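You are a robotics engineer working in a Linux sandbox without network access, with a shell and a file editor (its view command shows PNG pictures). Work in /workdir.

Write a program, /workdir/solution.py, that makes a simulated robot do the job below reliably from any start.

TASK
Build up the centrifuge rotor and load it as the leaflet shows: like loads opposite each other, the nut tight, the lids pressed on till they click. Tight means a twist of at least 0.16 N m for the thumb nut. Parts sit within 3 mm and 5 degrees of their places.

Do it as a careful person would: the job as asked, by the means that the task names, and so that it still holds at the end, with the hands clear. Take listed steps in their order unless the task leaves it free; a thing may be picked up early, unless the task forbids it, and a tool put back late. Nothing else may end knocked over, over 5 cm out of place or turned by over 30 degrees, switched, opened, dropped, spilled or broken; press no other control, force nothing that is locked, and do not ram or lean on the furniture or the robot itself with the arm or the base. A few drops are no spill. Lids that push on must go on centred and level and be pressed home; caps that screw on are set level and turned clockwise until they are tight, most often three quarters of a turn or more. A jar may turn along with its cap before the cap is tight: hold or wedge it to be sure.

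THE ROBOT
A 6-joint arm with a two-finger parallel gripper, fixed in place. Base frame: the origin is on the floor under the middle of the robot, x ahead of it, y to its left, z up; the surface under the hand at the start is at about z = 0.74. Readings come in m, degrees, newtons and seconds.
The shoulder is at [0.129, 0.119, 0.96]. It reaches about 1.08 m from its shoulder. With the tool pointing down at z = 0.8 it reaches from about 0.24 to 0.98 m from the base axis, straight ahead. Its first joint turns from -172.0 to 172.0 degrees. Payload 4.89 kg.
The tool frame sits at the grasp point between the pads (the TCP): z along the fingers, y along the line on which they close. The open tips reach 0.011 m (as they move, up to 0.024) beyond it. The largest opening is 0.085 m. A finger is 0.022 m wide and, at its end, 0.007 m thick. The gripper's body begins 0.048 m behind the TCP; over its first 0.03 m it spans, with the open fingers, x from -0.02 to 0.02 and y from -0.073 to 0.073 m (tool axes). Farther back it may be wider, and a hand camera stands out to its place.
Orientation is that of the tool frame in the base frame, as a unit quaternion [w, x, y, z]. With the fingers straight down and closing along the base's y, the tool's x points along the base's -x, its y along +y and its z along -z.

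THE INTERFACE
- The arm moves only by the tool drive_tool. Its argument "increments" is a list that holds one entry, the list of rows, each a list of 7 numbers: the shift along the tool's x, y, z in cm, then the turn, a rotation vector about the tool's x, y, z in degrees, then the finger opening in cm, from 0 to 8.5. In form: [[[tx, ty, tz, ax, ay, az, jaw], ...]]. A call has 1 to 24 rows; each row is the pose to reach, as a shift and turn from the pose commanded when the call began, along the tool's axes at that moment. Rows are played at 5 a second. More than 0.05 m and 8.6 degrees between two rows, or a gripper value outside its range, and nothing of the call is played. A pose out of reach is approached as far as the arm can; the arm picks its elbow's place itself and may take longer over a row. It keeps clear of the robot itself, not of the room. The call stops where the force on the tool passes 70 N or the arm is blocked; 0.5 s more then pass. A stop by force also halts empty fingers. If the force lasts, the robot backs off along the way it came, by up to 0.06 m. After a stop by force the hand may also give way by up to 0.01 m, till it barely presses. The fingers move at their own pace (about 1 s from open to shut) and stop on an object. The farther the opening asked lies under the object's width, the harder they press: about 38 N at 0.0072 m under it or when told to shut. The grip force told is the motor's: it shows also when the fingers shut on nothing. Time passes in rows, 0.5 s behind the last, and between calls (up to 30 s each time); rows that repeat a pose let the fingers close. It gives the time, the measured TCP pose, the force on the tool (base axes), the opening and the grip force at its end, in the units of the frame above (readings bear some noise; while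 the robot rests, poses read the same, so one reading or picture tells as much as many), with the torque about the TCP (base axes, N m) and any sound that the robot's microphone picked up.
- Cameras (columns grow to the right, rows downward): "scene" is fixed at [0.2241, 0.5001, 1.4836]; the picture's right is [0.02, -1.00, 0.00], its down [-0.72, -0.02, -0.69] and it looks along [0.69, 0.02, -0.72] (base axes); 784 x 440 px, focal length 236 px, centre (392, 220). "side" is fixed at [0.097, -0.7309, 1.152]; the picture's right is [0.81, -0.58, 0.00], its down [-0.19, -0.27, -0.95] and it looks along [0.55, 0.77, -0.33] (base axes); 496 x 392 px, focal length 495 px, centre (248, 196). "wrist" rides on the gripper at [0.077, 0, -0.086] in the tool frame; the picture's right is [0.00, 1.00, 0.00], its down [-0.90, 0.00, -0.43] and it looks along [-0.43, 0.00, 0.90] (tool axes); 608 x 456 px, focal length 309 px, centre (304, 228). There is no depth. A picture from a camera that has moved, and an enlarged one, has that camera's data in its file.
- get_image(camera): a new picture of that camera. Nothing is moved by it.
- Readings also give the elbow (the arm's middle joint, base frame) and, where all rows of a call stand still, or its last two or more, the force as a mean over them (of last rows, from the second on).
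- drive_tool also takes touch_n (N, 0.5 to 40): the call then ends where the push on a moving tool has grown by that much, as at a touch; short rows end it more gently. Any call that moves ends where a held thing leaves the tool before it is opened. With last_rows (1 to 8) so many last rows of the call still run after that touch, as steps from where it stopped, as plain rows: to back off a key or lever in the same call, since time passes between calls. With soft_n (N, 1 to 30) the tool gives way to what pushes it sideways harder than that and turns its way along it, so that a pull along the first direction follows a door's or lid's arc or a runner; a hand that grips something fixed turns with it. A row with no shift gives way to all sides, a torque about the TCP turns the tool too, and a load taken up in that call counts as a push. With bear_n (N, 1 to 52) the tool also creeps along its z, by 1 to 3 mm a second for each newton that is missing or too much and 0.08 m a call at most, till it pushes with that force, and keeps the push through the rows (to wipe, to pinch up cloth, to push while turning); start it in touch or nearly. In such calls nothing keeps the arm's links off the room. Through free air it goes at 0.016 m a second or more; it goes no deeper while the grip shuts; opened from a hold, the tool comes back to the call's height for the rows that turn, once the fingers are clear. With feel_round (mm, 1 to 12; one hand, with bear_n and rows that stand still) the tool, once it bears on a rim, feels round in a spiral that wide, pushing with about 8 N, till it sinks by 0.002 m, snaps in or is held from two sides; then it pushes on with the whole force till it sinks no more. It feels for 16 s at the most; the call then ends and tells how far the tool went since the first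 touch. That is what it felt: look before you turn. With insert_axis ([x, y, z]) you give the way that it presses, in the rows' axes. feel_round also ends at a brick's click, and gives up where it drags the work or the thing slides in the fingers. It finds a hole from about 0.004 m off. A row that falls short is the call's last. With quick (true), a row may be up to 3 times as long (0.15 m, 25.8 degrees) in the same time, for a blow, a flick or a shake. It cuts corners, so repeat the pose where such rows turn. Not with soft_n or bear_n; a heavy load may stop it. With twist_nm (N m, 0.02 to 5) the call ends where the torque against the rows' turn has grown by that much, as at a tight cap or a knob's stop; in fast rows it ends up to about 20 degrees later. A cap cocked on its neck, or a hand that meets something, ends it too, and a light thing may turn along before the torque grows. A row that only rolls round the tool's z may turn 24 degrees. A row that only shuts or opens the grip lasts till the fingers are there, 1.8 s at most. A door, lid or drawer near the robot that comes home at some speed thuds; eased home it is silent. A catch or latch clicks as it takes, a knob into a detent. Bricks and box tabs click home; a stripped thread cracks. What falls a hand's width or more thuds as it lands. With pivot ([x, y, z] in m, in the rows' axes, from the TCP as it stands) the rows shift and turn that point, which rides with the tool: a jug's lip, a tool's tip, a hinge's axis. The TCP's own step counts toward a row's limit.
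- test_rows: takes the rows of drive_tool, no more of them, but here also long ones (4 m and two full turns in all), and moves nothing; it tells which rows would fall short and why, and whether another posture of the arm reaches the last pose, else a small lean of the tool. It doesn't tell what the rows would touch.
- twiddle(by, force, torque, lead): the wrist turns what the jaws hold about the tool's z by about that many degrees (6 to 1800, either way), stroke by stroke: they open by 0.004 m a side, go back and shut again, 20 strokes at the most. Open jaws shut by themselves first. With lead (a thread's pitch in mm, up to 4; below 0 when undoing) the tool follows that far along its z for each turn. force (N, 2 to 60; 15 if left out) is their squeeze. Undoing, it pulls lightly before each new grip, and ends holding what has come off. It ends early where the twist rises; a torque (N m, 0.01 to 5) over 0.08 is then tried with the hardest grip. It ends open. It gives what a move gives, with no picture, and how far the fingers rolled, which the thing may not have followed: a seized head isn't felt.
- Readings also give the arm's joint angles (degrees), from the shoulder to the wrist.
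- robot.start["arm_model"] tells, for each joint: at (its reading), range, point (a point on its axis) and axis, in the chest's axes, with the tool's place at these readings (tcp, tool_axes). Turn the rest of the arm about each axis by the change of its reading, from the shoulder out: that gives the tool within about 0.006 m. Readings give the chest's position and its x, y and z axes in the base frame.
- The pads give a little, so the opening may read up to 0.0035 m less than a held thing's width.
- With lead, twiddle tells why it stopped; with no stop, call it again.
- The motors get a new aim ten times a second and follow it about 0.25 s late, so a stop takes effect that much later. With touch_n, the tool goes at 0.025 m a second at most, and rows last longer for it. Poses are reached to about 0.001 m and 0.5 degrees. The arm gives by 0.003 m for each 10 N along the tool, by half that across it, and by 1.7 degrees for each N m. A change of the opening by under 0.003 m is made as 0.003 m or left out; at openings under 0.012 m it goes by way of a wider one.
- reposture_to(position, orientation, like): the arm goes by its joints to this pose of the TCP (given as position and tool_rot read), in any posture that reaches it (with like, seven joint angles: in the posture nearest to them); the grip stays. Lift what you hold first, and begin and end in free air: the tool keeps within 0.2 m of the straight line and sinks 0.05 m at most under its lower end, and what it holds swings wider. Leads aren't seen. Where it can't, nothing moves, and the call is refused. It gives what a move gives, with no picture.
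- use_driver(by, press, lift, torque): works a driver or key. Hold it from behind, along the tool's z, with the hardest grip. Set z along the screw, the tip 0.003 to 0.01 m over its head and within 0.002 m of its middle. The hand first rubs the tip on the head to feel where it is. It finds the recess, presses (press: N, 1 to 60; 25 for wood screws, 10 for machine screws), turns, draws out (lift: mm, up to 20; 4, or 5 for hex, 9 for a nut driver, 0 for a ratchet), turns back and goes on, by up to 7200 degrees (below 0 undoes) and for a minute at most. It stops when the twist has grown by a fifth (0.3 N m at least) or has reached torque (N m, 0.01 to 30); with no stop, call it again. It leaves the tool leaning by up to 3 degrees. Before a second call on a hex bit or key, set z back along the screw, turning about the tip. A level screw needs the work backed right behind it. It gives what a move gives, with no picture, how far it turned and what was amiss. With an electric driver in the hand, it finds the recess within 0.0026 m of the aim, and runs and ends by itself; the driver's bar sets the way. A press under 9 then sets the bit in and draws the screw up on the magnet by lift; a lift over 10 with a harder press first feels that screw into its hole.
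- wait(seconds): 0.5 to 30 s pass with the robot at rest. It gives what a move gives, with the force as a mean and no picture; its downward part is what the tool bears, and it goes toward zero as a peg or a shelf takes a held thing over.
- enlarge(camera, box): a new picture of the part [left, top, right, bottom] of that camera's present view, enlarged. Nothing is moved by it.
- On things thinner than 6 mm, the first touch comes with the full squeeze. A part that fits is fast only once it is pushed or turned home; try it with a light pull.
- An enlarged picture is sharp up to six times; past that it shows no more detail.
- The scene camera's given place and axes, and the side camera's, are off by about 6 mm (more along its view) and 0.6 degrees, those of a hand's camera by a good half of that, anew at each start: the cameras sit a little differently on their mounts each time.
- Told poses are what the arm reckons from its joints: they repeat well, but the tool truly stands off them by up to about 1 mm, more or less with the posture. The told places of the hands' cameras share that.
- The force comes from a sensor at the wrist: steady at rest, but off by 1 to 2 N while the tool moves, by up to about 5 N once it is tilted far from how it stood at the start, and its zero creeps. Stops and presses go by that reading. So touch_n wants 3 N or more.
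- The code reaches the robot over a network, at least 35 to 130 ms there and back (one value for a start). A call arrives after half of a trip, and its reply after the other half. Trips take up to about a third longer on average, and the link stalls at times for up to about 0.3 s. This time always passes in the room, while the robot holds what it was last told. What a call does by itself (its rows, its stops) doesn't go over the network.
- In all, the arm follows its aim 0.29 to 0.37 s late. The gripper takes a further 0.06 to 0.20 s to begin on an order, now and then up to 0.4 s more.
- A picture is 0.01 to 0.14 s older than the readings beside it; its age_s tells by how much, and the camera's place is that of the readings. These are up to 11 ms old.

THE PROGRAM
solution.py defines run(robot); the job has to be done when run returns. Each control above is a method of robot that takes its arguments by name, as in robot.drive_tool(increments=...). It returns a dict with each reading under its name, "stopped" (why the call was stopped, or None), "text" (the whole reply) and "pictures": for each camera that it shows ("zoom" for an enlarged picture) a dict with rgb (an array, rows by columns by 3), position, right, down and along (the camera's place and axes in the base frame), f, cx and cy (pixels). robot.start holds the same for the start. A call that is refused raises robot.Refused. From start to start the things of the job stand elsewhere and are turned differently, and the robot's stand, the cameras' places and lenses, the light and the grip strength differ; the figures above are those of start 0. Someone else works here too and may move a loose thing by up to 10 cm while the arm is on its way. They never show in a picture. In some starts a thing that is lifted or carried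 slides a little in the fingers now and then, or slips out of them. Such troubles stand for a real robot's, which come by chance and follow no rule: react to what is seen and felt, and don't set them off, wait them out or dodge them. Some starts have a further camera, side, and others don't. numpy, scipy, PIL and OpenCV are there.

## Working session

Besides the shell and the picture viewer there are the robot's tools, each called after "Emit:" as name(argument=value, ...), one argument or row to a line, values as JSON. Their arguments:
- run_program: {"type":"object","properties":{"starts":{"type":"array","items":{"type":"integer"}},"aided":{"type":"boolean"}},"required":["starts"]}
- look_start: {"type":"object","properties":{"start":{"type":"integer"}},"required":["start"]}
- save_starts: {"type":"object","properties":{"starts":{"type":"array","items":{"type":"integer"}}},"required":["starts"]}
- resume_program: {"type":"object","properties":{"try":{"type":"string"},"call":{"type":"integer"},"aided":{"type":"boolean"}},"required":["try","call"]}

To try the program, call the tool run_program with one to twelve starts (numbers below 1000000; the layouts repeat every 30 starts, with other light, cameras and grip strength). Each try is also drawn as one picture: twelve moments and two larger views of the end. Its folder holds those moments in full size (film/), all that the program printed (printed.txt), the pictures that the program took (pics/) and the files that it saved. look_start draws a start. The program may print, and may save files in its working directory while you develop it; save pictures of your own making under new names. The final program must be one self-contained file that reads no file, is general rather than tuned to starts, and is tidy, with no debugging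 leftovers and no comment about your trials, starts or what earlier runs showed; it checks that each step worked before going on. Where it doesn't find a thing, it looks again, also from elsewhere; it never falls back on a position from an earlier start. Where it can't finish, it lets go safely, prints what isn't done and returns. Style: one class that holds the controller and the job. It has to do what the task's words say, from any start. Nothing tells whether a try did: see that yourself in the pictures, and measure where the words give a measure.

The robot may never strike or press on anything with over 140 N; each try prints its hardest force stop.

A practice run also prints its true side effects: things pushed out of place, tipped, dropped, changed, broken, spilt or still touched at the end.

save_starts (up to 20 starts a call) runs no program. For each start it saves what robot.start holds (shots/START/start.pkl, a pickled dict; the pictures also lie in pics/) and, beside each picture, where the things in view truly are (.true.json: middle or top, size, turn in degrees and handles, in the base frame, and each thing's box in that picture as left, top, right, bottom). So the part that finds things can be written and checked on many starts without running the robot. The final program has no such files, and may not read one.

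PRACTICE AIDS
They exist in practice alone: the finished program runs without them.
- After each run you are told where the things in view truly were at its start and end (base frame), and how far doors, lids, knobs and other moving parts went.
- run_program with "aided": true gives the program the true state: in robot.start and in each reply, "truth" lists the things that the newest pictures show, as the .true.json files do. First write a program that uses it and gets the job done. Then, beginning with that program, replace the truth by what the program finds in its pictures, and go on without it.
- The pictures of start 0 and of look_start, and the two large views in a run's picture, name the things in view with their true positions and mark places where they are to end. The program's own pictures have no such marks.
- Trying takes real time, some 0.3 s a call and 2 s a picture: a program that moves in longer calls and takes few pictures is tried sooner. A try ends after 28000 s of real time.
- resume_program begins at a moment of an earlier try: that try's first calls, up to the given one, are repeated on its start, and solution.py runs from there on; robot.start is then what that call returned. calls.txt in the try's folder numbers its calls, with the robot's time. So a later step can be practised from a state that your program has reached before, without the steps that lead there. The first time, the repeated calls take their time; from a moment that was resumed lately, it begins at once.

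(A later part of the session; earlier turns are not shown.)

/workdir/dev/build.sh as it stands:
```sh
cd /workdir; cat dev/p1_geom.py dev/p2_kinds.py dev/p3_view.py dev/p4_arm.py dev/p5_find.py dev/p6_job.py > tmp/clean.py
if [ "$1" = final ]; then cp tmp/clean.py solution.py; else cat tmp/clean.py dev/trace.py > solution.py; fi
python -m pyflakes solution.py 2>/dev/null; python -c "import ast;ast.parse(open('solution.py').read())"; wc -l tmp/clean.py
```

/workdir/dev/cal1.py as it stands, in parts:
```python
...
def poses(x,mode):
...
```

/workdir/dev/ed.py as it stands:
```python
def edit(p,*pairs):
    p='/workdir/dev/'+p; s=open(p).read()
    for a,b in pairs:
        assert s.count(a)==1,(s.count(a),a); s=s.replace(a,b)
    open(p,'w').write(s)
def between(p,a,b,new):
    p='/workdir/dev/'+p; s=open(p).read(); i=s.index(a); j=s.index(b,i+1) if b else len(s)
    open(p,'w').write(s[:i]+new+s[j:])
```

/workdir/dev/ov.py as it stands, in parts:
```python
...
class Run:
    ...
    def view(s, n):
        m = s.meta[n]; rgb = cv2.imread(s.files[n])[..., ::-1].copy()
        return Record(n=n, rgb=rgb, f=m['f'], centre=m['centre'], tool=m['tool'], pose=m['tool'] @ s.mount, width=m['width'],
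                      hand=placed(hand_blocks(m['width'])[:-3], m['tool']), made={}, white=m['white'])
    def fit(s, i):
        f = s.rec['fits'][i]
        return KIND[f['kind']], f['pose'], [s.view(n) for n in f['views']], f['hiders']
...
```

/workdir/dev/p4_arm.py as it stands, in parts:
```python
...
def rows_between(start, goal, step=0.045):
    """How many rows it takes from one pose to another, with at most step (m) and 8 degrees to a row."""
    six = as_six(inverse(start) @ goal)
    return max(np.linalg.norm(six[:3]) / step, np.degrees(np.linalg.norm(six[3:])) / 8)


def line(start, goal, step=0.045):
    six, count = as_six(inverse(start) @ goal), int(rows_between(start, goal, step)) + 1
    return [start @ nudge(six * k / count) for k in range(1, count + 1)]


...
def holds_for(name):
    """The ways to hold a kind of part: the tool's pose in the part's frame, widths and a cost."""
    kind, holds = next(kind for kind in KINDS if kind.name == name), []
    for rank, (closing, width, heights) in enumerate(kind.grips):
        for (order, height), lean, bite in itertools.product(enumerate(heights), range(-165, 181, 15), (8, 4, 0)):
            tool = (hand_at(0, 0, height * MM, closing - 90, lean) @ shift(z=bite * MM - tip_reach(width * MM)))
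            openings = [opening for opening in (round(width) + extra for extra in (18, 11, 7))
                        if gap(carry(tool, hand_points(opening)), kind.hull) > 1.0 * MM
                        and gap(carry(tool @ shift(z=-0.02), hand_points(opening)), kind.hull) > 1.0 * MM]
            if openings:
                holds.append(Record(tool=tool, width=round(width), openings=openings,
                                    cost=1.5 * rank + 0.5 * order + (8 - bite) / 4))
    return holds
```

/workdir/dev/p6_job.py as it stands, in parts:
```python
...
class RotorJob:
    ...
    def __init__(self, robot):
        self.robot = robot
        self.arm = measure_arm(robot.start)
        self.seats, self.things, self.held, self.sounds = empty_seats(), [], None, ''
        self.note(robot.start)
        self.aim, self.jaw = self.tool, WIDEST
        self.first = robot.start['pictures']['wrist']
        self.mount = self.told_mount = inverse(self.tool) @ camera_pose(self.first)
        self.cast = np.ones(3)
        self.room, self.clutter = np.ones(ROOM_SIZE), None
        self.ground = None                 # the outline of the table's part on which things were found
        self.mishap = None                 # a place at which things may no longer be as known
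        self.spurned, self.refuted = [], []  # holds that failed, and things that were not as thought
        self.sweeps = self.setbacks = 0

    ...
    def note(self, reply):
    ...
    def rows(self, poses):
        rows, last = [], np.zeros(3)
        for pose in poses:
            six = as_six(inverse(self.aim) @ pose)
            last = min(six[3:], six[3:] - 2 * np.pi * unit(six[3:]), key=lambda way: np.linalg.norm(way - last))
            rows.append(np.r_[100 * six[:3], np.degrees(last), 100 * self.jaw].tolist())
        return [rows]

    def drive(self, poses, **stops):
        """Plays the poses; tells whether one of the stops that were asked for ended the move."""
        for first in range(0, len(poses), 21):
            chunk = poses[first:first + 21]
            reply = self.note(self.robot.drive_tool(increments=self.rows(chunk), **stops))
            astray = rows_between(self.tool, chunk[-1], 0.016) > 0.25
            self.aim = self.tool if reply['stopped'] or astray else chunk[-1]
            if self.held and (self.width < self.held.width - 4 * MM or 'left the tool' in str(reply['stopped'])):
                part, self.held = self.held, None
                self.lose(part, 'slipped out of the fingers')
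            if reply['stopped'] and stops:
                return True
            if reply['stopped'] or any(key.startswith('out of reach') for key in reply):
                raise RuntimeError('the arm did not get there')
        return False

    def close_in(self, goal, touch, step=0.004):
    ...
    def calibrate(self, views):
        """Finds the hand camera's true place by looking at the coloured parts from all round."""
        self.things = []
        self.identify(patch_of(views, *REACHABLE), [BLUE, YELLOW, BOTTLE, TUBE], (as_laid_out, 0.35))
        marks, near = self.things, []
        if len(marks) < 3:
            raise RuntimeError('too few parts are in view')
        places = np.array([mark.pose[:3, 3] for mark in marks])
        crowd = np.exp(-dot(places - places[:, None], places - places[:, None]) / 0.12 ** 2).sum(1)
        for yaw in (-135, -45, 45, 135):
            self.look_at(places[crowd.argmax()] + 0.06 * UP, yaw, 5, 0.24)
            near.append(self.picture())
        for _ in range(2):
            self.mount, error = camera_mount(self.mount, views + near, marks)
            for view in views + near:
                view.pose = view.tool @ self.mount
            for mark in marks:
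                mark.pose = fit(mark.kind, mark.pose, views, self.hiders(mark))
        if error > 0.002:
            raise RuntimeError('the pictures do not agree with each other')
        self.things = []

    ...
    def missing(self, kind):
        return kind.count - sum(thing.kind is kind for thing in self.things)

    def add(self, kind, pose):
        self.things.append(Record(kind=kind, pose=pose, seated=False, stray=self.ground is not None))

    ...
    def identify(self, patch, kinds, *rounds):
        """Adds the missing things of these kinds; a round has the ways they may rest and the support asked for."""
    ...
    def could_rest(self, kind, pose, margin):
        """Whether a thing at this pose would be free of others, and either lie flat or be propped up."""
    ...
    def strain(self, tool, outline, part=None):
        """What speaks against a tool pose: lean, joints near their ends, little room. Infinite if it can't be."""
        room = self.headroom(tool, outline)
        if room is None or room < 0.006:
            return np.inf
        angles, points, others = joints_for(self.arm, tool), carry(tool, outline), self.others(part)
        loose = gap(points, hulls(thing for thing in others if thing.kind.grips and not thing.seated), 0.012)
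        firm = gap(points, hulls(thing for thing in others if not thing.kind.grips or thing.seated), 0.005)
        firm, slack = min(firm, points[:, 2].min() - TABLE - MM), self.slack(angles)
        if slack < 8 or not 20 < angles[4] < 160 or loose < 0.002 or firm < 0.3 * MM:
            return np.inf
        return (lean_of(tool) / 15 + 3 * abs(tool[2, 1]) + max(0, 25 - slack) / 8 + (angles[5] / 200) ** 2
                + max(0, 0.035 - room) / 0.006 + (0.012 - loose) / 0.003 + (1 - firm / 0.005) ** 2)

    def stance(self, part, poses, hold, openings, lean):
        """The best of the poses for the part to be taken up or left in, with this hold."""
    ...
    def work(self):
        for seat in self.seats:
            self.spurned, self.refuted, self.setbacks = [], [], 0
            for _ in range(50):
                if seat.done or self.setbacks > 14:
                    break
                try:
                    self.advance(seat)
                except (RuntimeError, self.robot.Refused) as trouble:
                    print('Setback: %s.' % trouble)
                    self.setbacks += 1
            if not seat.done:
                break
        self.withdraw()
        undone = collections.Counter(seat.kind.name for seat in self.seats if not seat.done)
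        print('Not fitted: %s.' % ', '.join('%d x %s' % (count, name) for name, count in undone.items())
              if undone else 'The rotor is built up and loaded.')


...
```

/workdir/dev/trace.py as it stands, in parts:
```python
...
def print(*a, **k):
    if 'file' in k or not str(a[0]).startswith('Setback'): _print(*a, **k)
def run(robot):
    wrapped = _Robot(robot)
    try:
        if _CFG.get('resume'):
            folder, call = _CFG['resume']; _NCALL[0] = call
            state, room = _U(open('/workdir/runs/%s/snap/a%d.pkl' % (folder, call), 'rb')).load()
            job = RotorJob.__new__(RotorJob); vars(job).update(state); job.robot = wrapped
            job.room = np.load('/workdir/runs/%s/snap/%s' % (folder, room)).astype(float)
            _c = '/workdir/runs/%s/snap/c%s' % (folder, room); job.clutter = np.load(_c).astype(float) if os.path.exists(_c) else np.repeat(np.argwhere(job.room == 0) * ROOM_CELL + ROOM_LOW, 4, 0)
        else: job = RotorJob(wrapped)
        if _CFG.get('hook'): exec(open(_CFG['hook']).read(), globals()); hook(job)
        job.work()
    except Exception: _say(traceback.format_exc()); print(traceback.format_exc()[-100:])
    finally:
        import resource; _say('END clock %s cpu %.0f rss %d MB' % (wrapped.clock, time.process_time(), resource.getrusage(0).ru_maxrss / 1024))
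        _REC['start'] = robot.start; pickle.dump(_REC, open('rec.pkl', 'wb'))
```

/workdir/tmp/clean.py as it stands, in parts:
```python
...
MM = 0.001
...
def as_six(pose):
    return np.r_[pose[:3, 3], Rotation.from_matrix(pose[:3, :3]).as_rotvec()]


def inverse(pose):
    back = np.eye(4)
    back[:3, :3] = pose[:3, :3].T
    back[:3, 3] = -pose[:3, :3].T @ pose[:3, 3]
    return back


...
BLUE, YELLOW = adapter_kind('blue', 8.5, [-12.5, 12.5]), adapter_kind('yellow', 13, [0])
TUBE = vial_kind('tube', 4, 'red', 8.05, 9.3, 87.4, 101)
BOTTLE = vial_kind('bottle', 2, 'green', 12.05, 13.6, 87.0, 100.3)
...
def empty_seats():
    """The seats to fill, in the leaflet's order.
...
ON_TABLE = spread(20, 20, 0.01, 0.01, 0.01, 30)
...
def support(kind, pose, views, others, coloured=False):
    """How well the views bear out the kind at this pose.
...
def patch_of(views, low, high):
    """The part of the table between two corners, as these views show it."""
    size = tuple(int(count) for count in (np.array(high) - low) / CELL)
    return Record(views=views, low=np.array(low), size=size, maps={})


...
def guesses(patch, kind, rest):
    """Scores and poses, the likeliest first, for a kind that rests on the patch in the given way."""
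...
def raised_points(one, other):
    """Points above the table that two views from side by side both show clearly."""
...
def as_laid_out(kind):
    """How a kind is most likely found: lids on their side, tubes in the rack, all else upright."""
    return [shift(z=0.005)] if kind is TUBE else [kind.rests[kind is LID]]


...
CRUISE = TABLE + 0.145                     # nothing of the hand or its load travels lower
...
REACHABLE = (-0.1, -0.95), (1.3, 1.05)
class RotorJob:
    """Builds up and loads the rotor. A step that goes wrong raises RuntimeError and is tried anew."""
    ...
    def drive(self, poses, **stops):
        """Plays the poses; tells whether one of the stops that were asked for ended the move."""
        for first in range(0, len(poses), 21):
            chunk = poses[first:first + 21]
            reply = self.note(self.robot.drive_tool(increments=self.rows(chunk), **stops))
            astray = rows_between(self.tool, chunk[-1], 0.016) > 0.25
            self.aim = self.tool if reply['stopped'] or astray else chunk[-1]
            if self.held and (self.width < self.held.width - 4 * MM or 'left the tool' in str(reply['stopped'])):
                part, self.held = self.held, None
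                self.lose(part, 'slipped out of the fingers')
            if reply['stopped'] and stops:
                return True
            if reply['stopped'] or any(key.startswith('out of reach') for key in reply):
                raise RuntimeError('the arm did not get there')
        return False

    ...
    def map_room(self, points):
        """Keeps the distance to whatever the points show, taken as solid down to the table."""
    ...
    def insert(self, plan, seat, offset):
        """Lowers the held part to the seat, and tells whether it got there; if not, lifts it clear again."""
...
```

```bash
cd /workdir; cat > tmp/t.py <<'E'
import sys; sys.path.insert(0,'dev')
from ov import *
TRUE={'017_start14':[(493,-64),(511,92),(605,-81),(615,-163),(682,-295),(651,-243),(732,-114),(726,-163),(783,-120),(777,-170)],
'017_start16':[(456,39),(480,-19),(564,39),(544,224),(829,86),(605,-41),(664,60),(664,10),(716,60),(716,10)]}
for name in sys.argv[1:]:
    r=Run(name); views=[r.view(n) for n in range(28)]; cast=r.meta[30]['white']/r.meta[30]['white'].mean()
    for v in views: v.white=cast*v.white.mean()
    job=RotorJob.__new__(RotorJob); job.seats,job.things,job.held,job.refuted,job.ground=empty_seats(),[],None,[],None
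    job.clutter=np.vstack([raised_points(a,b) for a,b in zip(views[::2],views[1::2])]); job.map_room(job.clutter[job.clutter[:,2]>CRUISE])
    views=[v for v in views if (v.rgb.min(2) > 0.6 * v.white.min()).mean() > 0.1]
    patch=patch_of(views,*REACHABLE)
    for k in (BLUE,YELLOW,BOTTLE,TUBE):
        g=list(guesses(patch,k,as_laid_out(k)[0]))[:7]; out=[]
        for s,p in g:
            f=support(k,fit(k,p,views,[],ON_TABLE,reaches=(5,4,3,2,1.5)),views,[],True)
            d=np.linalg.norm(np.array(TRUE[name])-p[:2,3]*1e3,axis=1).min()
            out.append('g%.2f q%.2f r%.2f d%d'%(s,f.share,f.rating,d))
        print(name,k.name,' | '.join(out))
E
(python tmp/t.py 017_start14 & python tmp/t.py 017_start16; wait); grep -h "calibrate ->" runs/01[1-7]*/log.txt | cut -c12-
```

```text
017_start14 blue adapter g0.55 q0.38 r0.15 d7 | g0.53 q0.30 r0.09 d5 | g0.29 q0.17 r-0.03 d29 | g0.29 q0.11 r-0.08 d17 | g0.28 q0.13 r-0.07 d14 | g0.27 q0.16 r-0.04 d20 | g0.25 q0.13 r-0.07 d28
017_start14 yellow adapter g0.56 q0.37 r0.14 d4 | g0.56 q0.26 r0.06 d4 | g0.14 q0.09 r-0.09 d39
017_start14 bottle g0.60 q0.29 r0.03 d2 | g0.59 q0.28 r0.03 d4
017_start14 tube g0.55 q0.21 r0.00 d2 | g0.52 q0.20 r0.00 d4 | g0.38 q0.11 r-0.03 d705 | g0.35 q0.15 r-0.02 d3 | g0.35 q0.18 r-0.01 d1 | g0.33 q0.13 r-0.03 d717 | g0.31 q0.12 r-0.03 d696
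017_start16 blue adapter g0.56 q0.27 r0.07 d6 | g0.56 q0.29 r0.09 d8 | g0.36 q0.15 r-0.04 d20 | g0.35 q0.18 r-0.02 d22 | g0.28 q0.14 r-0.06 d12 | g0.26 q0.12 r-0.08 d28 | g0.20 q0.12 r-0.10 d28
017_start16 yellow adapter g0.67 q0.32 r0.09 d5 | g0.66 q0.32 r0.10 d7 | g0.14 q0.11 r-0.08 d32 | g0.11 q0.09 r-0.10 d20
017_start16 bottle g0.62 q0.22 r0.01 d6 | g0.35 q0.23 r0.01 d7
017_start16 tube g0.64 q0.28 r0.03 d6 | g0.61 q0.23 r0.01 d5 | g0.60 q0.26 r0.02 d6 | g0.59 q0.24 r0.01 d5 | g0.31 q0.11 r-0.03 d532 | g0.23 q0.11 r-0.03 d545 | g0.20 q0.11 r-0.04 d595
 calibrate -> [ 78.15  -1.91 -89.08] (-1.1 -0.0 -1.7|0.2 -0.2 0.0)
 calibrate -> [ 75.08  -1.95 -88.09] (-2.2 1.2 -0.2|0.1 0.0 -0.2)
 calibrate -> [ 77.94   0.88 -86.77] (-0.2 -1.7 0.7|-0.3 -0.0 0.0)
 calibrate -> [ 74.93  -1.13 -88.54] (-2.1 1.9 0.4|0.0 0.1 -0.0)
 calibrate -> [ 74.87   0.5  -83.95] (1.1 0.8 4.7|-0.1 -0.1 -0.2)
 calibrate -> [ 73.66   0.46 -79.07] (-0.0 -0.4 9.6|0.3 -0.3 -0.2)
 calibrate -> [ 78.44  -1.05 -86.53] (-0.4 -1.3 0.6|0.2 -0.2 0.2)
 calibrate -> [ 75.84  -1.07 -86.71] (-2.5 0.6 1.9|0.0 -0.1 -0.2)
 calibrate -> [ 78.92  -1.87 -90.37] (-2.9 -0.8 -3.5|-0.0 -0.2 0.4)
  calibrate -> [ 78.49  -1.89 -89.19] (-1.1 -0.3 -1.9|0.1 -0.2 0.0)
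  calibrate -> [ 74.73  -1.16 -88.68] (-2.2 2.1 0.4|0.1 0.1 -0.0)
  calibrate -> [ 75.21  -1.98 -88.28] (-2.2 1.2 -0.4|0.0 0.0 -0.2)
  calibrate -> [ 74.93   0.47 -84.07] (1.0 0.8 4.5|-0.1 -0.1 -0.2)
  calibrate -> [ 78.59  -1.   -86.56] (-0.3 -1.4 0.5|0.2 -0.2 0.2)
  calibrate -> [ 75.66  -1.1  -86.78] (-2.6 0.8 1.9|0.0 -0.1 -0.2)
  calibrate -> [ 81.74   4.18 -90.72] (4.1 -3.8 -5.4|0.0 0.1 0.2)
  calibrate -> [ 79.07  -2.14 -90.57] (-1.7 -1.8 -3.9|-0.1 0.3 0.0)
  calibrate -> [ 78.72  -1.05 -90.77] (-0.5 -0.9 -4.0|-0.2 -0.0 0.4)
  calibrate -> [ 80.91  -2.57 -92.33] (-3.4 -2.4 -5.9|-0.2 0.1 -0.2)
  calibrate -> [ 77.53  -0.99 -89.77] (-0.8 -0.5 -2.8|0.2 0.3 -0.1)
```

```bash
cd /workdir; for d in runs/01[1-7]*; do grep -n -B6 -A12 "slipped" $d/log.txt | grep "plan -> cost\|left the tool\|slipped\|search \|add ->\|heard" | sed 's/  */ /g; s/stopped in //; s/; the commande//; s/the held thing left the tool//; s/out of the fingers//; s/^[0-9]*[-:] *[0-9]* //' | cut -c1-130 | sed "s|^|${d#runs/} |"; done | grep -v "^014\|plan" | head -70
```

```text
012_start11 171 . drive_tool {} z 227.2 [-0.1, 0.5, 0.0] [-0.12, -0.05, 0.0] 0.0 row 10: d pose is {'heard': 'thud'}
012_start11 171 !! travel the part slipped 
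012_start11 180 . drive_tool {} z 119.3 [0.1, 0.4, -0.4] [-0.07, 0.0, 0.0] 0.0272 row 3: d pose is 
012_start11 180 !! take the part slipped 
013_start1 154 . drive_tool {} z 226.9 [-1.6, 0.4, 0.1] [-0.08, -0.23, 0.01] 0.0305 row 5: d pose is 
013_start1 154 !! travel the part slipped 
013_start1 154 search [0.653 0.395 0.887]
013_start1 163 search -> blu[470.2 -82.4 0.0|13.2 t0.0] blu[529.9 -327.8 0.0|84.8 t0.0] yel[459.5 179.6 -0.0|42.0 t0.0] yel[839.0 -236.3 0.0|
013_start5 205 . drive_tool {} z 118.9 [0.1, 0.0, -0.7] [0.02, 0.0, -0.03] 0.03 row 3: d pose is 
013_start5 205 !! take the part slipped 
013_start5 205 search [0.505 0.552 0.779]
013_start5 214 search -> blu[558.1 -332.3 0.0|50.5 t0.0] blu[794.2 -76.4 0.0|62.3 t0.0] yel[521.3 -212.1 0.0|75.3 t0.0] yel[500.2 -103.3 0.0|
013_start5 219 search [0.559 0.629 0.76 ]
013_start5 228 search -> blu[558.1 -332.3 0.0|50.5 t0.0] blu[794.2 -76.4 0.0|62.3 t0.0] yel[521.3 -212.1 0.0|75.3 t0.0] yel[500.2 -103.3 0.0|
013_start5 256 . drive_tool {} z 224.7 [-0.1, -0.4, 0.1] [0.05, -0.01, -0.02] 0.0304 row 4: d pose is 
013_start5 256 !! travel the part slipped 
013_start5 256 search [0.462 0.4 0.885]
013_start5 265 search -> blu[558.1 -332.3 0.0|50.5 t0.0] blu[794.2 -76.4 0.0|62.3 t0.0] yel[521.3 -212.1 0.0|75.3 t0.0] yel[500.2 -103.3 0.0|
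015_start1 398 . drive z 253.4 [-1.2, 0.4, -0.2] [-0.06, -0.16, 0.01] 0.0173 row 8:  {'heard': 'thud'}
015_start1 398 !! travel the bottle slipped  clock 760.7
015_start1 398 search [0.708 0.133 0.936]
015_start1 412 add -> bottle[745.0 61.1 11.3|15 t89.4]
015_start27 78 . drive z 82.2 [-0.1, 0.0, -1.1] [-0.15, -0.2, -0.04] 0.0226 row 3:  
015_start27 78 !! take the rotor slipped  clock 127.5
015_start27 78 search [ 1.083 -0.011 0.799]
015_start27 93 add -> rotor[1083.2 -11.2 -1.0|48 t0.0]
015_start27 193 . drive z 220.5 [0.4, -0.6, 0.6] [0.08, 0.03, 0.0] 0.03 row 5:  {'heard': 'thud'}
015_start27 193 !! travel the bucket slipped  clock 479.4
015_start27 193 search [ 0.84 -0.089 0.918]
015_start27 207 add -> bucket[853.0 -86.0 66.3|11 t180.0]
015_start27 239 . drive z 218.2 [0.6, -0.6, 1.0] [0.07, 0.07, 0.01] 0.0303 row 4:  
015_start27 239 !! travel the bucket slipped  clock 555.2
015_start27 239 search [0.957 0.087 0.916]
015_start27 253 add -> bucket[789.0 -117.9 54.4|48 t101.5]
015_start4 177 . drive z 233.3 [0.7, 0.3, 0.4] [-0.06, 0.12, 0.01] 0.0304 row 17: ; the command {'heard': 'thud'}
015_start4 177 !! travel the bucket slipped  clock 426.3
015_start4 177 search [0.554 0.297 0.926]
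015_start4 191 add -> bucket[684.4 117.3 96.3|108 t121.4]
015_start5 201 . drive z 119.9 [0.0, -0.1, -0.3] [0.01, -0.02, -0.03] 0.03 row 3:  
015_start5 201 !! take the bucket slipped  clock 466.4
015_start5 201 search [0.505 0.553 0.813]
015_start5 281 add -> lid[802.6 -280.5 23.1|-128 t92.4]
015_start5 281 add -> bucket[863.7 -22.2 74.0|-11 t91.6]
017_start10 178 . drive z 223.2 [0.0, -0.2, -0.2] [0.01, -0.01, 0.0] 0.0484 row 5:  
017_start10 178 !! travel the bucket slipped  clock 425.5
017_start10 178 search [0.465 0.332 0.919]
017_start10 179 . drive z 223.2 [-0.4, 0.5, -0.3] [-0.08, -0.07, 0.0] 0.0484 {'heard': 'thud'}
017_start12 132 . drive z 225.9 [1.0, 0.1, -0.2] [0.0, 0.18, 0.01] 0.03 row 5:  {'heard': 'thud'}
017_start12 132 !! travel the bucket slipped  clock 366.1
017_start12 132 search [0.489 0.579 0.919]
017_start12 146 add -> bucket[468.7 578.8 0.0|7 t0.0] q0.57 r0.30
017_start9 198 . drive z 225.3 [0.3, -1.1, -0.3] [0.13, 0.07, -0.01] 0.03 row 4:  
017_start9 198 !! travel the bucket slipped  clock 476.3
017_start9 198 search [0.353 0.453 0.918]
017_start9 212 add -> bucket[352.0 456.2 -0.0|177 t0.0] q0.50 r0.25grep: runs/014_start5/log.txt: No such file or directory
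```

```bash
cd /workdir; python - <<'E'
import sys; sys.path.insert(0,'dev')
from ed import *
edit('p6_job.py',
("""            chunk = poses[first:first + 21]
""","""            before, chunk = self.aim, poses[first:first + 21]
"""),
("""                raise RuntimeError('the arm did not get there')
        return False
""","""                self.retrace([before] + chunk)
                raise RuntimeError('the arm did not get there')
        return False

    def retrace(self, way):
        \"\"\"Goes back to the beginning of a way on which the arm got stuck.\"\"\"
        self.aim = self.tool
        self.blocked.append(self.tool)
        passed = way[:max(1, np.argmin([rows_between(pose, self.tool) for pose in way]))]
        self.note(self.robot.drive_tool(increments=self.rows(line(self.aim, passed[-1]) + passed[-2::-1])))
        self.aim = self.tool
"""),
("""        self.spurned, self.refuted = [], []  # holds that failed, and things that were not as thought
""","""        self.spurned = []                  # holds that failed
        self.blocked = []                  # tool poses at which the arm got stuck
        self.refuted = []                  # things that were not as thought
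"""),
("""            self.spurned, self.refuted, self.setbacks = [], [], 0
""","""            self.spurned, self.blocked, self.refuted, self.setbacks = [], [], [], 0
"""),
("not 20 < angles[4] < 160","not 20 < angles[4] < 143"),
("""(0.012 - loose) / 0.003 + (1 - firm / 0.005) ** 2)
""","""(0.012 - loose) / 0.003 + (1 - firm / 0.005) ** 2
                + 5 * sum(rows_between(tool, other, 0.02) < 2.5 for other in self.blocked))
"""),
("""        self.things = []
        self.identify(patch_of(views, *REACHABLE), [BLUE, YELLOW, BOTTLE, TUBE], (as_laid_out, 0.35))
        marks, near = self.things, []
""","""        self.things, patch = [], patch_of(views, *REACHABLE)
        for kind in (BLUE, YELLOW, BOTTLE, TUBE):
            for score, pose in guesses(patch, kind, as_laid_out(kind)[0]):
                if score > 0.4 and self.missing(kind) and self.could_rest(kind, pose, 8 * MM):
                    self.add(kind, fit(kind, pose, views, []))
        marks, near = self.things, []
"""))
edit('p4_arm.py',
("""            if openings:
""","""            if openings and kind.height / MM - height + bite >= 4.5:
"""))
edit('trace.py',("vars(job).update(state); job.robot = wrapped","job.blocked = []; vars(job).update(state); job.robot = wrapped"))
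edit('ov.py',("vars(job).update(state)","job.blocked = []; vars(job).update(state)"))
E
sh dev/build.sh; cat > tmp/t.py <<'E'
import sys; sys.path.insert(0,'dev')
from ov import *
for name in sys.argv[1:]:
    r=Run(name); t0=time.process_time(); st=r.rec['start']
    job=RotorJob.__new__(RotorJob); job.seats,job.things,job.held,job.refuted,job.ground=empty_seats(),[],None,[],None
    final=r.mount; r.mount=job.mount=r.meta[0]['mount']
    views=[r.view(n) for n in range(28)]; cast=r.meta[30]['white']/r.meta[30]['white'].mean()
    for v in views: v.white=cast*v.white.mean()
    job.clutter=np.vstack([raised_points(a,b) for a,b in zip(views[::2],views[1::2])]); job.map_room(job.clutter[job.clutter[:,2]>CRUISE])
    views=[v for v in views if (v.rgb.min(2) > 0.6 * v.white.min()).mean() > 0.1]
    near=iter([r.view(n) for n in range(28,32)]); job.look_at=lambda *a:None; job.picture=lambda:next(near)
    added=[]; add=job.add; job.add=lambda k,p:(added.append(k.name[0]),add(k,p))
    cm=clean.camera_mount; errs=[]
    def spy(*a): x=cm(*a); errs.append(round(x[1]*1e3,2)); return x
    clean.camera_mount=spy
    try: job.calibrate(views)
    except RuntimeError as e: print(e)
    clean.camera_mount=cm
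    six=as_six(inverse(final)@job.mount)
    print(name,''.join(added),errs,(six[:3]*1e3).round(2),np.degrees(six[3:]).round(2),'%ds'%(time.process_time()-t0),flush=True)
E
(python tmp/t.py 017_start14 015_start5 015_start4 017_start9 017_start10 & python tmp/t.py 017_start16 015_start27 015_start11 017_start12 015_start1; wait)
```

```text
1596 tmp/clean.py
017_start14 bbyybbtt [np.float64(0.18), np.float64(0.16)] [ 1.31 -0.26  8.36] [-0.16  0.23 -0.15] 11s
017_start16 bbyybtttt [np.float64(0.23), np.float64(0.17)] [ 1.46 -5.45 -1.62] [0.1  0.35 0.12] 12s
015_start5 bbyybbtttt [np.float64(0.36), np.float64(0.36)] [-0.02 -0.06 -0.09] [-0.01  0.   -0.  ] 13s
015_start27 bbyybbtttt [np.float64(0.31), np.float64(0.33)] [-0.01  0.03  0.01] [ 0.01  0.01 -0.  ] 13s
015_start11 bbyybbtttt [np.float64(0.37), np.float64(0.38)] [-0.01 -0.01 -0.04] [-0.  0. -0.] 15s
015_start4 bbyybbtttt [np.float64(0.35), np.float64(0.34)] [-0.01  0.04 -0.03] [ 0.01  0.   -0.  ] 17s
017_start12 bbyybbtttt [np.float64(0.33), np.float64(0.29)] [ 0.11 -0.03  0.15] [ 0.01 -0.02 -0.02] 15s
017_start9 bbyybbtttt [np.float64(0.35), np.float64(0.32)] [0.01 0.01 0.  ] [ 0. -0.  0.] 17s
015_start1 bbyybbtttt [np.float64(0.34), np.float64(0.35)] [-0.05 -0.14 -0.04] [-0.02  0.01  0.01] 17s
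017_start10 bbyybbtttt [np.float64(0.34), np.float64(0.35)] [ 0.05  0.08 -0.05] [ 0.01 -0.01 -0.02] 19s
```

```bash
cd /workdir; python - <<'E'
import sys; sys.path.insert(0,'dev')
from ed import *
edit('p6_job.py',("""                if score > 0.4 and self.missing(kind) and self.could_rest(kind, pose, 8 * MM):
""","""                if score > 0.4 - 0.02 * self.setbacks and self.missing(kind) and self.could_rest(kind, pose, 8 * MM):
"""))
E
sh dev/build.sh; rm -rf runs/00[3-9]_* runs/010_*; df -h . | tail -1
```

```text
1596 tmp/clean.py
/dev/vda        252G  3.9G   78G   5% /
```

Emit:
run_program(
  starts=[14,16,12,17,18,19,20],
)

```text
start 14: the program ran to its end; ended at 1168 s after 618 calls; force stops 0; side effects: none; picture: runs/018_start14/film.png
truly, at the start (base frame, m): rotor stand middle [0.681, 0.089, 0.787], turned -75.0 degrees; centrifuge rotor middle [0.798, 0.49, 0.758], turned -157.0 degrees; rotor bucket middle [0.595, 0.535, 0.773], turned 126.0 degrees; tube adapter middle [0.493, -0.064, 0.776], turned -110.0 degrees; culture tube middle [0.732, -0.114, 0.795], turned -97.0 degrees; culture tube middle [0.726, -0.163, 0.795], turned -97.0 degrees; rotor bucket middle [0.763, 0.263, 0.773], turned -49.0 degrees; tube adapter middle [0.511, 0.092, 0.776], turned -58.0 degrees; culture tube middle [0.783, -0.12, 0.795], turned -97.0 degrees; culture tube middle [0.777, -0.17, 0.795], turned -97.0 degrees; rotor bucket middle [0.567, 0.332, 0.773], turned 145.0 degrees; tube adapter middle [0.605, -0.081, 0.776], turned 34.0 degrees; specimen bottle middle [0.682, -0.295, 0.79], turned 159.0 degrees; rotor bucket middle [0.507, 0.192, 0.773], turned -32.0 degrees; tube adapter middle [0.615, -0.163, 0.776], turned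 161.0 degrees; specimen bottle middle [0.651, -0.243, 0.79], turned 76.0 degrees
truly, at the end (base frame, m): rotor stand middle [0.681, 0.089, 0.787], turned -75.0 degrees; centrifuge rotor middle [0.681, 0.089, 0.804], turned -165.0 degrees; rotor bucket middle [0.664, 0.153, 0.785], turned -165.0 degrees; tube adapter middle [0.745, 0.107, 0.792], turned -75.0 degrees; culture tube middle [0.612, 0.084, 0.812], turned -66.0 degrees; culture tube middle [0.618, 0.06, 0.812], turned -131.0 degrees; rotor bucket middle [0.617, 0.072, 0.785], turned -75.0 degrees; tube adapter middle [0.616, 0.072, 0.792], turned -75.0 degrees; culture tube middle [0.742, 0.119, 0.812], turned -138.0 degrees; culture tube middle [0.748, 0.094, 0.812], turned -154.0 degrees; rotor bucket middle [0.744, 0.106, 0.785], turned 105.0 degrees; tube adapter middle [0.665, 0.153, 0.792], turned 15.0 degrees; specimen bottle middle [0.665, 0.152, 0.812], turned -136.0 degrees; rotor bucket middle [0.698, 0.025, 0.785], turned 15.0 degrees; tube adapter middle [0.698, 0.024, 0.792], turned -165.0 degrees; specimen bottle middle [0.698, 0.024, 0.812], turned 99.0 degrees
The rotor is built up and loaded.

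start 16: the program ran to its end; ended at 1323 s after 718 calls; force stops 0; side effects: none; picture: runs/018_start16/film.png
truly, at the start (base frame, m): rotor stand middle [0.703, 0.246, 0.787], turned -79.0 degrees; centrifuge rotor middle [0.783, 0.646, 0.758], turned 23.0 degrees; rotor bucket middle [0.545, 0.13, 0.773], turned -101.0 degrees; tube adapter middle [0.456, 0.039, 0.776], turned 2.0 degrees; culture tube middle [0.664, 0.06, 0.795], turned -90.0 degrees; culture tube middle [0.664, 0.01, 0.795], turned -90.0 degrees; rotor bucket middle [0.515, 0.71, 0.773], turned 170.0 degrees; tube adapter middle [0.48, -0.019, 0.776], turned -6.0 degrees; culture tube middle [0.716, 0.06, 0.795], turned -90.0 degrees; culture tube middle [0.716, 0.01, 0.795], turned -90.0 degrees; rotor bucket middle [0.725, 0.425, 0.773], turned -111.0 degrees; tube adapter middle [0.564, 0.039, 0.776], turned 70.0 degrees; specimen bottle middle [0.829, 0.086, 0.79], turned 74.0 degrees; rotor bucket middle [0.544, 0.541, 0.773], turned 18.0 degrees; tube adapter middle [0.544, 0.224, 0.776], turned 29.0 degrees; specimen bottle middle [0.605, -0.041, 0.79], turned -138.0 degrees
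truly, at the end (base frame, m): rotor stand middle [0.703, 0.246, 0.787], turned -79.0 degrees; centrifuge rotor middle [0.703, 0.246, 0.804], turned 11.0 degrees; rotor bucket middle [0.691, 0.311, 0.785], turned -169.0 degrees; tube adapter middle [0.638, 0.234, 0.792], turned 101.0 degrees; culture tube middle [0.769, 0.246, 0.812], turned -158.0 degrees; culture tube middle [0.637, 0.246, 0.812], turned -129.0 degrees; rotor bucket middle [0.715, 0.18, 0.785], turned -170.0 degrees; tube adapter middle [0.768, 0.258, 0.792], turned -79.0 degrees; culture tube middle [0.764, 0.27, 0.812], turned -71.0 degrees; culture tube middle [0.642, 0.222, 0.812], turned -21.0 degrees; rotor bucket middle [0.769, 0.258, 0.785], turned 100.0 degrees; tube adapter middle [0.692, 0.31, 0.792], turned 11.0 degrees; specimen bottle middle [0.715, 0.182, 0.812], turned 85.0 degrees; rotor bucket middle [0.637, 0.233, 0.785], turned -79.0 degrees; tube adapter middle [0.716, 0.181, 0.792], turned 10.0 degrees; specimen bottle middle [0.692, 0.31, 0.812], turned -177.0 degrees
The rotor is built up and loaded.

start 12: the program ran to its end; ended at 1343 s after 730 calls; force stops 0; side effects: none; picture: runs/018_start12/film.png
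truly, at the start (base frame, m): rotor stand middle [0.587, 0.331, 0.787], turned -94.0 degrees; centrifuge rotor middle [0.646, 0.619, 0.758], turned -97.0 degrees; rotor bucket middle [0.388, 0.553, 0.773], turned -169.0 degrees; tube adapter middle [0.516, -0.099, 0.776], turned 91.0 degrees; culture tube middle [0.689, 0.182, 0.795], turned -107.0 degrees; culture tube middle [0.674, 0.134, 0.795], turned -107.0 degrees; rotor bucket middle [0.486, 0.587, 0.773], turned 9.0 degrees; tube adapter middle [0.571, 0.166, 0.776], turned 47.0 degrees; culture tube middle [0.738, 0.168, 0.795], turned -107.0 degrees; culture tube middle [0.724, 0.12, 0.795], turned -107.0 degrees; rotor bucket middle [0.424, 0.249, 0.773], turned 52.0 degrees; tube adapter middle [0.43, 0.336, 0.776], turned 54.0 degrees; specimen bottle middle [0.485, 0.047, 0.79], turned -106.0 degrees; rotor bucket middle [0.43, 0.674, 0.773], turned -37.0 degrees; tube adapter middle [0.577, 0.076, 0.776], turned 86.0 degrees; specimen bottle middle [0.486, -0.005, 0.79], turned -32.0 degrees
truly, at the end (base frame, m): rotor stand middle [0.587, 0.331, 0.787], turned -94.0 degrees; centrifuge rotor middle [0.587, 0.331, 0.804], turned -94.0 degrees; rotor bucket middle [0.653, 0.327, 0.785], turned -94.0 degrees; tube adapter middle [0.653, 0.326, 0.792], turned -94.0 degrees; culture tube middle [0.652, 0.314, 0.812], turned -91.0 degrees; culture tube middle [0.522, 0.325, 0.812], turned -100.0 degrees; rotor bucket middle [0.521, 0.337, 0.785], turned 86.0 degrees; tube adapter middle [0.522, 0.337, 0.792], turned -94.0 degrees; culture tube middle [0.524, 0.349, 0.812], turned -43.0 degrees; culture tube middle [0.655, 0.339, 0.812], turned -11.0 degrees; rotor bucket middle [0.592, 0.397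, 0.785], turned -4.0 degrees; tube adapter middle [0.583, 0.266, 0.792], turned -4.0 degrees; specimen bottle middle [0.583, 0.267, 0.812], turned -23.0 degrees; rotor bucket middle [0.583, 0.265, 0.785], turned -4.0 degrees; tube adapter middle [0.593, 0.398, 0.792], turned 176.0 degrees; specimen bottle middle [0.593, 0.398, 0.812], turned 19.0 degrees
The rotor is built up and loaded.

start 17: the program ran to its end; ended at 1160 s after 625 calls; force stops 0; side effects: none; picture: runs/018_start17/film.png
truly, at the start (base frame, m): rotor stand middle [0.439, 0.275, 0.787], turned -15.0 degrees; centrifuge rotor middle [0.736, 0.595, 0.758], turned -23.0 degrees; rotor bucket middle [0.643, 0.356, 0.773], turned 88.0 degrees; tube adapter middle [0.342, 0.059, 0.776], turned -153.0 degrees; culture tube middle [0.564, 0.06, 0.795], turned -90.0 degrees; culture tube middle [0.564, 0.01, 0.795], turned -90.0 degrees; rotor bucket middle [0.441, 0.603, 0.773], turned 49.0 degrees; tube adapter middle [0.442, -0.006, 0.776], turned -177.0 degrees; culture tube middle [0.616, 0.06, 0.795], turned -90.0 degrees; culture tube middle [0.616, 0.01, 0.795], turned -90.0 degrees; rotor bucket middle [0.432, 0.434, 0.773], turned -168.0 degrees; tube adapter middle [0.344, -0.181, 0.776], turned -43.0 degrees; specimen bottle middle [0.663, -0.116, 0.79], turned 25.0 degrees; rotor bucket middle [0.551, 0.493, 0.773], turned 166.0 degrees; tube adapter middle [0.745, -0.07, 0.776], turned -93.0 degrees; specimen bottle middle [0.621, 0.188, 0.79], turned -140.0 degrees
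truly, at the end (base frame, m): rotor stand middle [0.439, 0.275, 0.787], turned -15.0 degrees; centrifuge rotor middle [0.439, 0.275, 0.804], turned -105.0 degrees; rotor bucket middle [0.456, 0.34, 0.785], turned -14.0 degrees; tube adapter middle [0.504, 0.259, 0.792], turned -105.0 degrees; culture tube middle [0.377, 0.306, 0.812], turned -13.0 degrees; culture tube middle [0.371, 0.281, 0.812], turned -21.0 degrees; rotor bucket middle [0.503, 0.259, 0.785], turned 75.0 degrees; tube adapter middle [0.375, 0.293, 0.792], turned -105.0 degrees; culture tube middle [0.501, 0.246, 0.812], turned -35.0 degrees; culture tube middle [0.508, 0.271, 0.812], turned -20.0 degrees; rotor bucket middle [0.376, 0.292, 0.785], turned -105.0 degrees; tube adapter middle [0.456, 0.34, 0.792], turned -14.0 degrees; specimen bottle middle [0.456, 0.34, 0.812], turned 79.0 degrees; rotor bucket middle [0.423, 0.212, 0.785], turned 165.0 degrees; tube adapter middle [0.423, 0.211, 0.792], turned -15.0 degrees; specimen bottle middle [0.423, 0.21, 0.812], turned -133.0 degrees
The rotor is built up and loaded.

start 18: the program ran to its end; ended at 1159 s after 640 calls; force stops 0; side effects: none; picture: runs/018_start18/film.png
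truly, at the start (base frame, m): rotor stand middle [0.583, 0.189, 0.787], turned -178.0 degrees; centrifuge rotor middle [0.816, 0.501, 0.758], turned 71.0 degrees; rotor bucket middle [0.409, 0.414, 0.773], turned 147.0 degrees; tube adapter middle [0.736, 0.046, 0.776], turned -137.0 degrees; culture tube middle [0.664, -0.04, 0.795], turned -90.0 degrees; culture tube middle [0.664, -0.09, 0.795], turned -90.0 degrees; rotor bucket middle [0.465, 0.525, 0.773], turned -116.0 degrees; tube adapter middle [0.565, -0.386, 0.776], turned 10.0 degrees; culture tube middle [0.716, -0.04, 0.795], turned -90.0 degrees; culture tube middle [0.716, -0.09, 0.795], turned -90.0 degrees; rotor bucket middle [0.588, 0.039, 0.773], turned 14.0 degrees; tube adapter middle [0.432, -0.267, 0.776], turned -151.0 degrees; specimen bottle middle [0.496, -0.023, 0.79], turned 108.0 degrees; rotor bucket middle [0.639, 0.452, 0.773], turned -125.0 degrees; tube adapter middle [0.583, -0.05, 0.776], turned 178.0 degrees; specimen bottle middle [0.74, 0.186, 0.79], turned -39.0 degrees
truly, at the end (base frame, m): rotor stand middle [0.583, 0.189, 0.787], turned -178.0 degrees; centrifuge rotor middle [0.583, 0.189, 0.804], turned 91.0 degrees; rotor bucket middle [0.585, 0.124, 0.785], turned -179.0 degrees; tube adapter middle [0.516, 0.187, 0.792], turned -89.0 degrees; culture tube middle [0.648, 0.178, 0.812], turned -75.0 degrees; culture tube middle [0.516, 0.175, 0.812], turned -44.0 degrees; rotor bucket middle [0.65, 0.19, 0.785], turned -89.0 degrees; tube adapter middle [0.649, 0.19, 0.792], turned 91.0 degrees; culture tube middle [0.515, 0.199, 0.812], turned 28.0 degrees; culture tube middle [0.648, 0.202, 0.812], turned 19.0 degrees; rotor bucket middle [0.582, 0.255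, 0.785], turned 2.0 degrees; tube adapter middle [0.582, 0.255, 0.792], turned -178.0 degrees; specimen bottle middle [0.582, 0.256, 0.812], turned 136.0 degrees; rotor bucket middle [0.517, 0.187, 0.785], turned -89.0 degrees; tube adapter middle [0.585, 0.123, 0.792], turned -179.0 degrees; specimen bottle middle [0.585, 0.122, 0.812], turned -41.0 degrees
The rotor is built up and loaded.

start 19: the program ran to its end; ended at 1196 s after 647 calls; force stops 0; side effects: none; picture: runs/018_start19/film.png
truly, at the start (base frame, m): rotor stand middle [0.409, 0.114, 0.787], turned 97.0 degrees; centrifuge rotor middle [0.638, 0.541, 0.758], turned -167.0 degrees; rotor bucket middle [0.366, 0.344, 0.773], turned -90.0 degrees; tube adapter middle [0.301, -0.149, 0.776], turned -167.0 degrees; culture tube middle [0.516, -0.04, 0.795], turned -92.0 degrees; culture tube middle [0.514, -0.09, 0.795], turned -92.0 degrees; rotor bucket middle [0.328, 0.55, 0.773], turned 51.0 degrees; tube adapter middle [0.503, -0.354, 0.776], turned -26.0 degrees; culture tube middle [0.568, -0.042, 0.795], turned -92.0 degrees; culture tube middle [0.566, -0.092, 0.795], turned -92.0 degrees; rotor bucket middle [0.584, 0.175, 0.773], turned 97.0 degrees; tube adapter middle [0.586, 0.04, 0.776], turned 100.0 degrees; specimen bottle middle [0.639, 0.03, 0.79], turned -83.0 degrees; rotor bucket middle [0.605, 0.332, 0.773], turned -84.0 degrees; tube adapter middle [0.339, -0.063, 0.776], turned -84.0 degrees; specimen bottle middle [0.666, -0.116, 0.79], turned -86.0 degrees
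truly, at the end (base frame, m): rotor stand middle [0.409, 0.114, 0.787], turned 97.0 degrees; centrifuge rotor middle [0.409, 0.114, 0.804], turned -174.0 degrees; rotor bucket middle [0.476, 0.121, 0.785], turned 96.0 degrees; tube adapter middle [0.475, 0.121, 0.792], turned 96.0 degrees; culture tube middle [0.472, 0.134, 0.812], turned -32.0 degrees; culture tube middle [0.475, 0.109, 0.812], turned -143.0 degrees; rotor bucket middle [0.344, 0.107, 0.785], turned -84.0 degrees; tube adapter middle [0.344, 0.107, 0.792], turned -83.0 degrees; culture tube middle [0.346, 0.094, 0.812], turned -152.0 degrees; culture tube middle [0.342, 0.119, 0.812], turned -38.0 degrees; rotor bucket middle [0.402, 0.179, 0.785], turned -174.0 degrees; tube adapter middle [0.417, 0.048, 0.792], turned 6.0 degrees; specimen bottle middle [0.417, 0.049, 0.812], turned -110.0 degrees; rotor bucket middle [0.417, 0.047, 0.785], turned -174.0 degrees; tube adapter middle [0.402, 0.179, 0.792], turned 6.0 degrees; specimen bottle middle [0.402, 0.178, 0.812], turned -45.0 degrees
The rotor is built up and loaded.

start 20: the program ran to its end; ended at 1247 s after 647 calls; force stops 0; side effects: none; picture: runs/018_start20/film.png
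truly, at the start (base frame, m): rotor stand middle [0.539, 0.275, 0.787], turned 73.0 degrees; centrifuge rotor middle [0.723, 0.651, 0.758], turned 3.0 degrees; rotor bucket middle [0.345, 0.469, 0.773], turned -123.0 degrees; tube adapter middle [0.333, -0.162, 0.776], turned 105.0 degrees; culture tube middle [0.564, 0.11, 0.795], turned -90.0 degrees; culture tube middle [0.564, 0.06, 0.795], turned -90.0 degrees; rotor bucket middle [0.351, 0.59, 0.773], turned -89.0 degrees; tube adapter middle [0.377, -0.073, 0.776], turned -123.0 degrees; culture tube middle [0.616, 0.11, 0.795], turned -90.0 degrees; culture tube middle [0.616, 0.06, 0.795], turned -90.0 degrees; rotor bucket middle [0.52, 0.468, 0.773], turned 30.0 degrees; tube adapter middle [0.432, 0.093, 0.776], turned 94.0 degrees; specimen bottle middle [0.505, 0.114, 0.79], turned 161.0 degrees; rotor bucket middle [0.443, 0.636, 0.773], turned 162.0 degrees; tube adapter middle [0.334, 0.236, 0.776], turned 19.0 degrees; specimen bottle middle [0.698, 0.005, 0.79], turned 30.0 degrees
truly, at the end (base frame, m): rotor stand middle [0.539, 0.275, 0.787], turned 73.0 degrees; centrifuge rotor middle [0.539, 0.275, 0.804], turned -17.0 degrees; rotor bucket middle [0.52, 0.212, 0.785], turned 163.0 degrees; tube adapter middle [0.476, 0.294, 0.792], turned -108.0 degrees; culture tube middle [0.597, 0.244, 0.812], turned -42.0 degrees; culture tube middle [0.605, 0.268, 0.812], turned -16.0 degrees; rotor bucket middle [0.603, 0.256, 0.785], turned -107.0 degrees; tube adapter middle [0.602, 0.256, 0.792], turned 73.0 degrees; culture tube middle [0.479, 0.306, 0.812], turned -21.0 degrees; culture tube middle [0.472, 0.283, 0.812], turned -103.0 degrees; rotor bucket middle [0.477, 0.294, 0.785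], turned 73.0 degrees; tube adapter middle [0.56, 0.339, 0.792], turned 163.0 degrees; specimen bottle middle [0.56, 0.339, 0.812], turned -178.0 degrees; rotor bucket middle [0.56, 0.338, 0.785], turned 163.0 degrees; tube adapter middle [0.52, 0.211, 0.792], turned -17.0 degrees; specimen bottle middle [0.52, 0.21, 0.812], turned 49.0 degrees
The rotor is built up and loaded.
```

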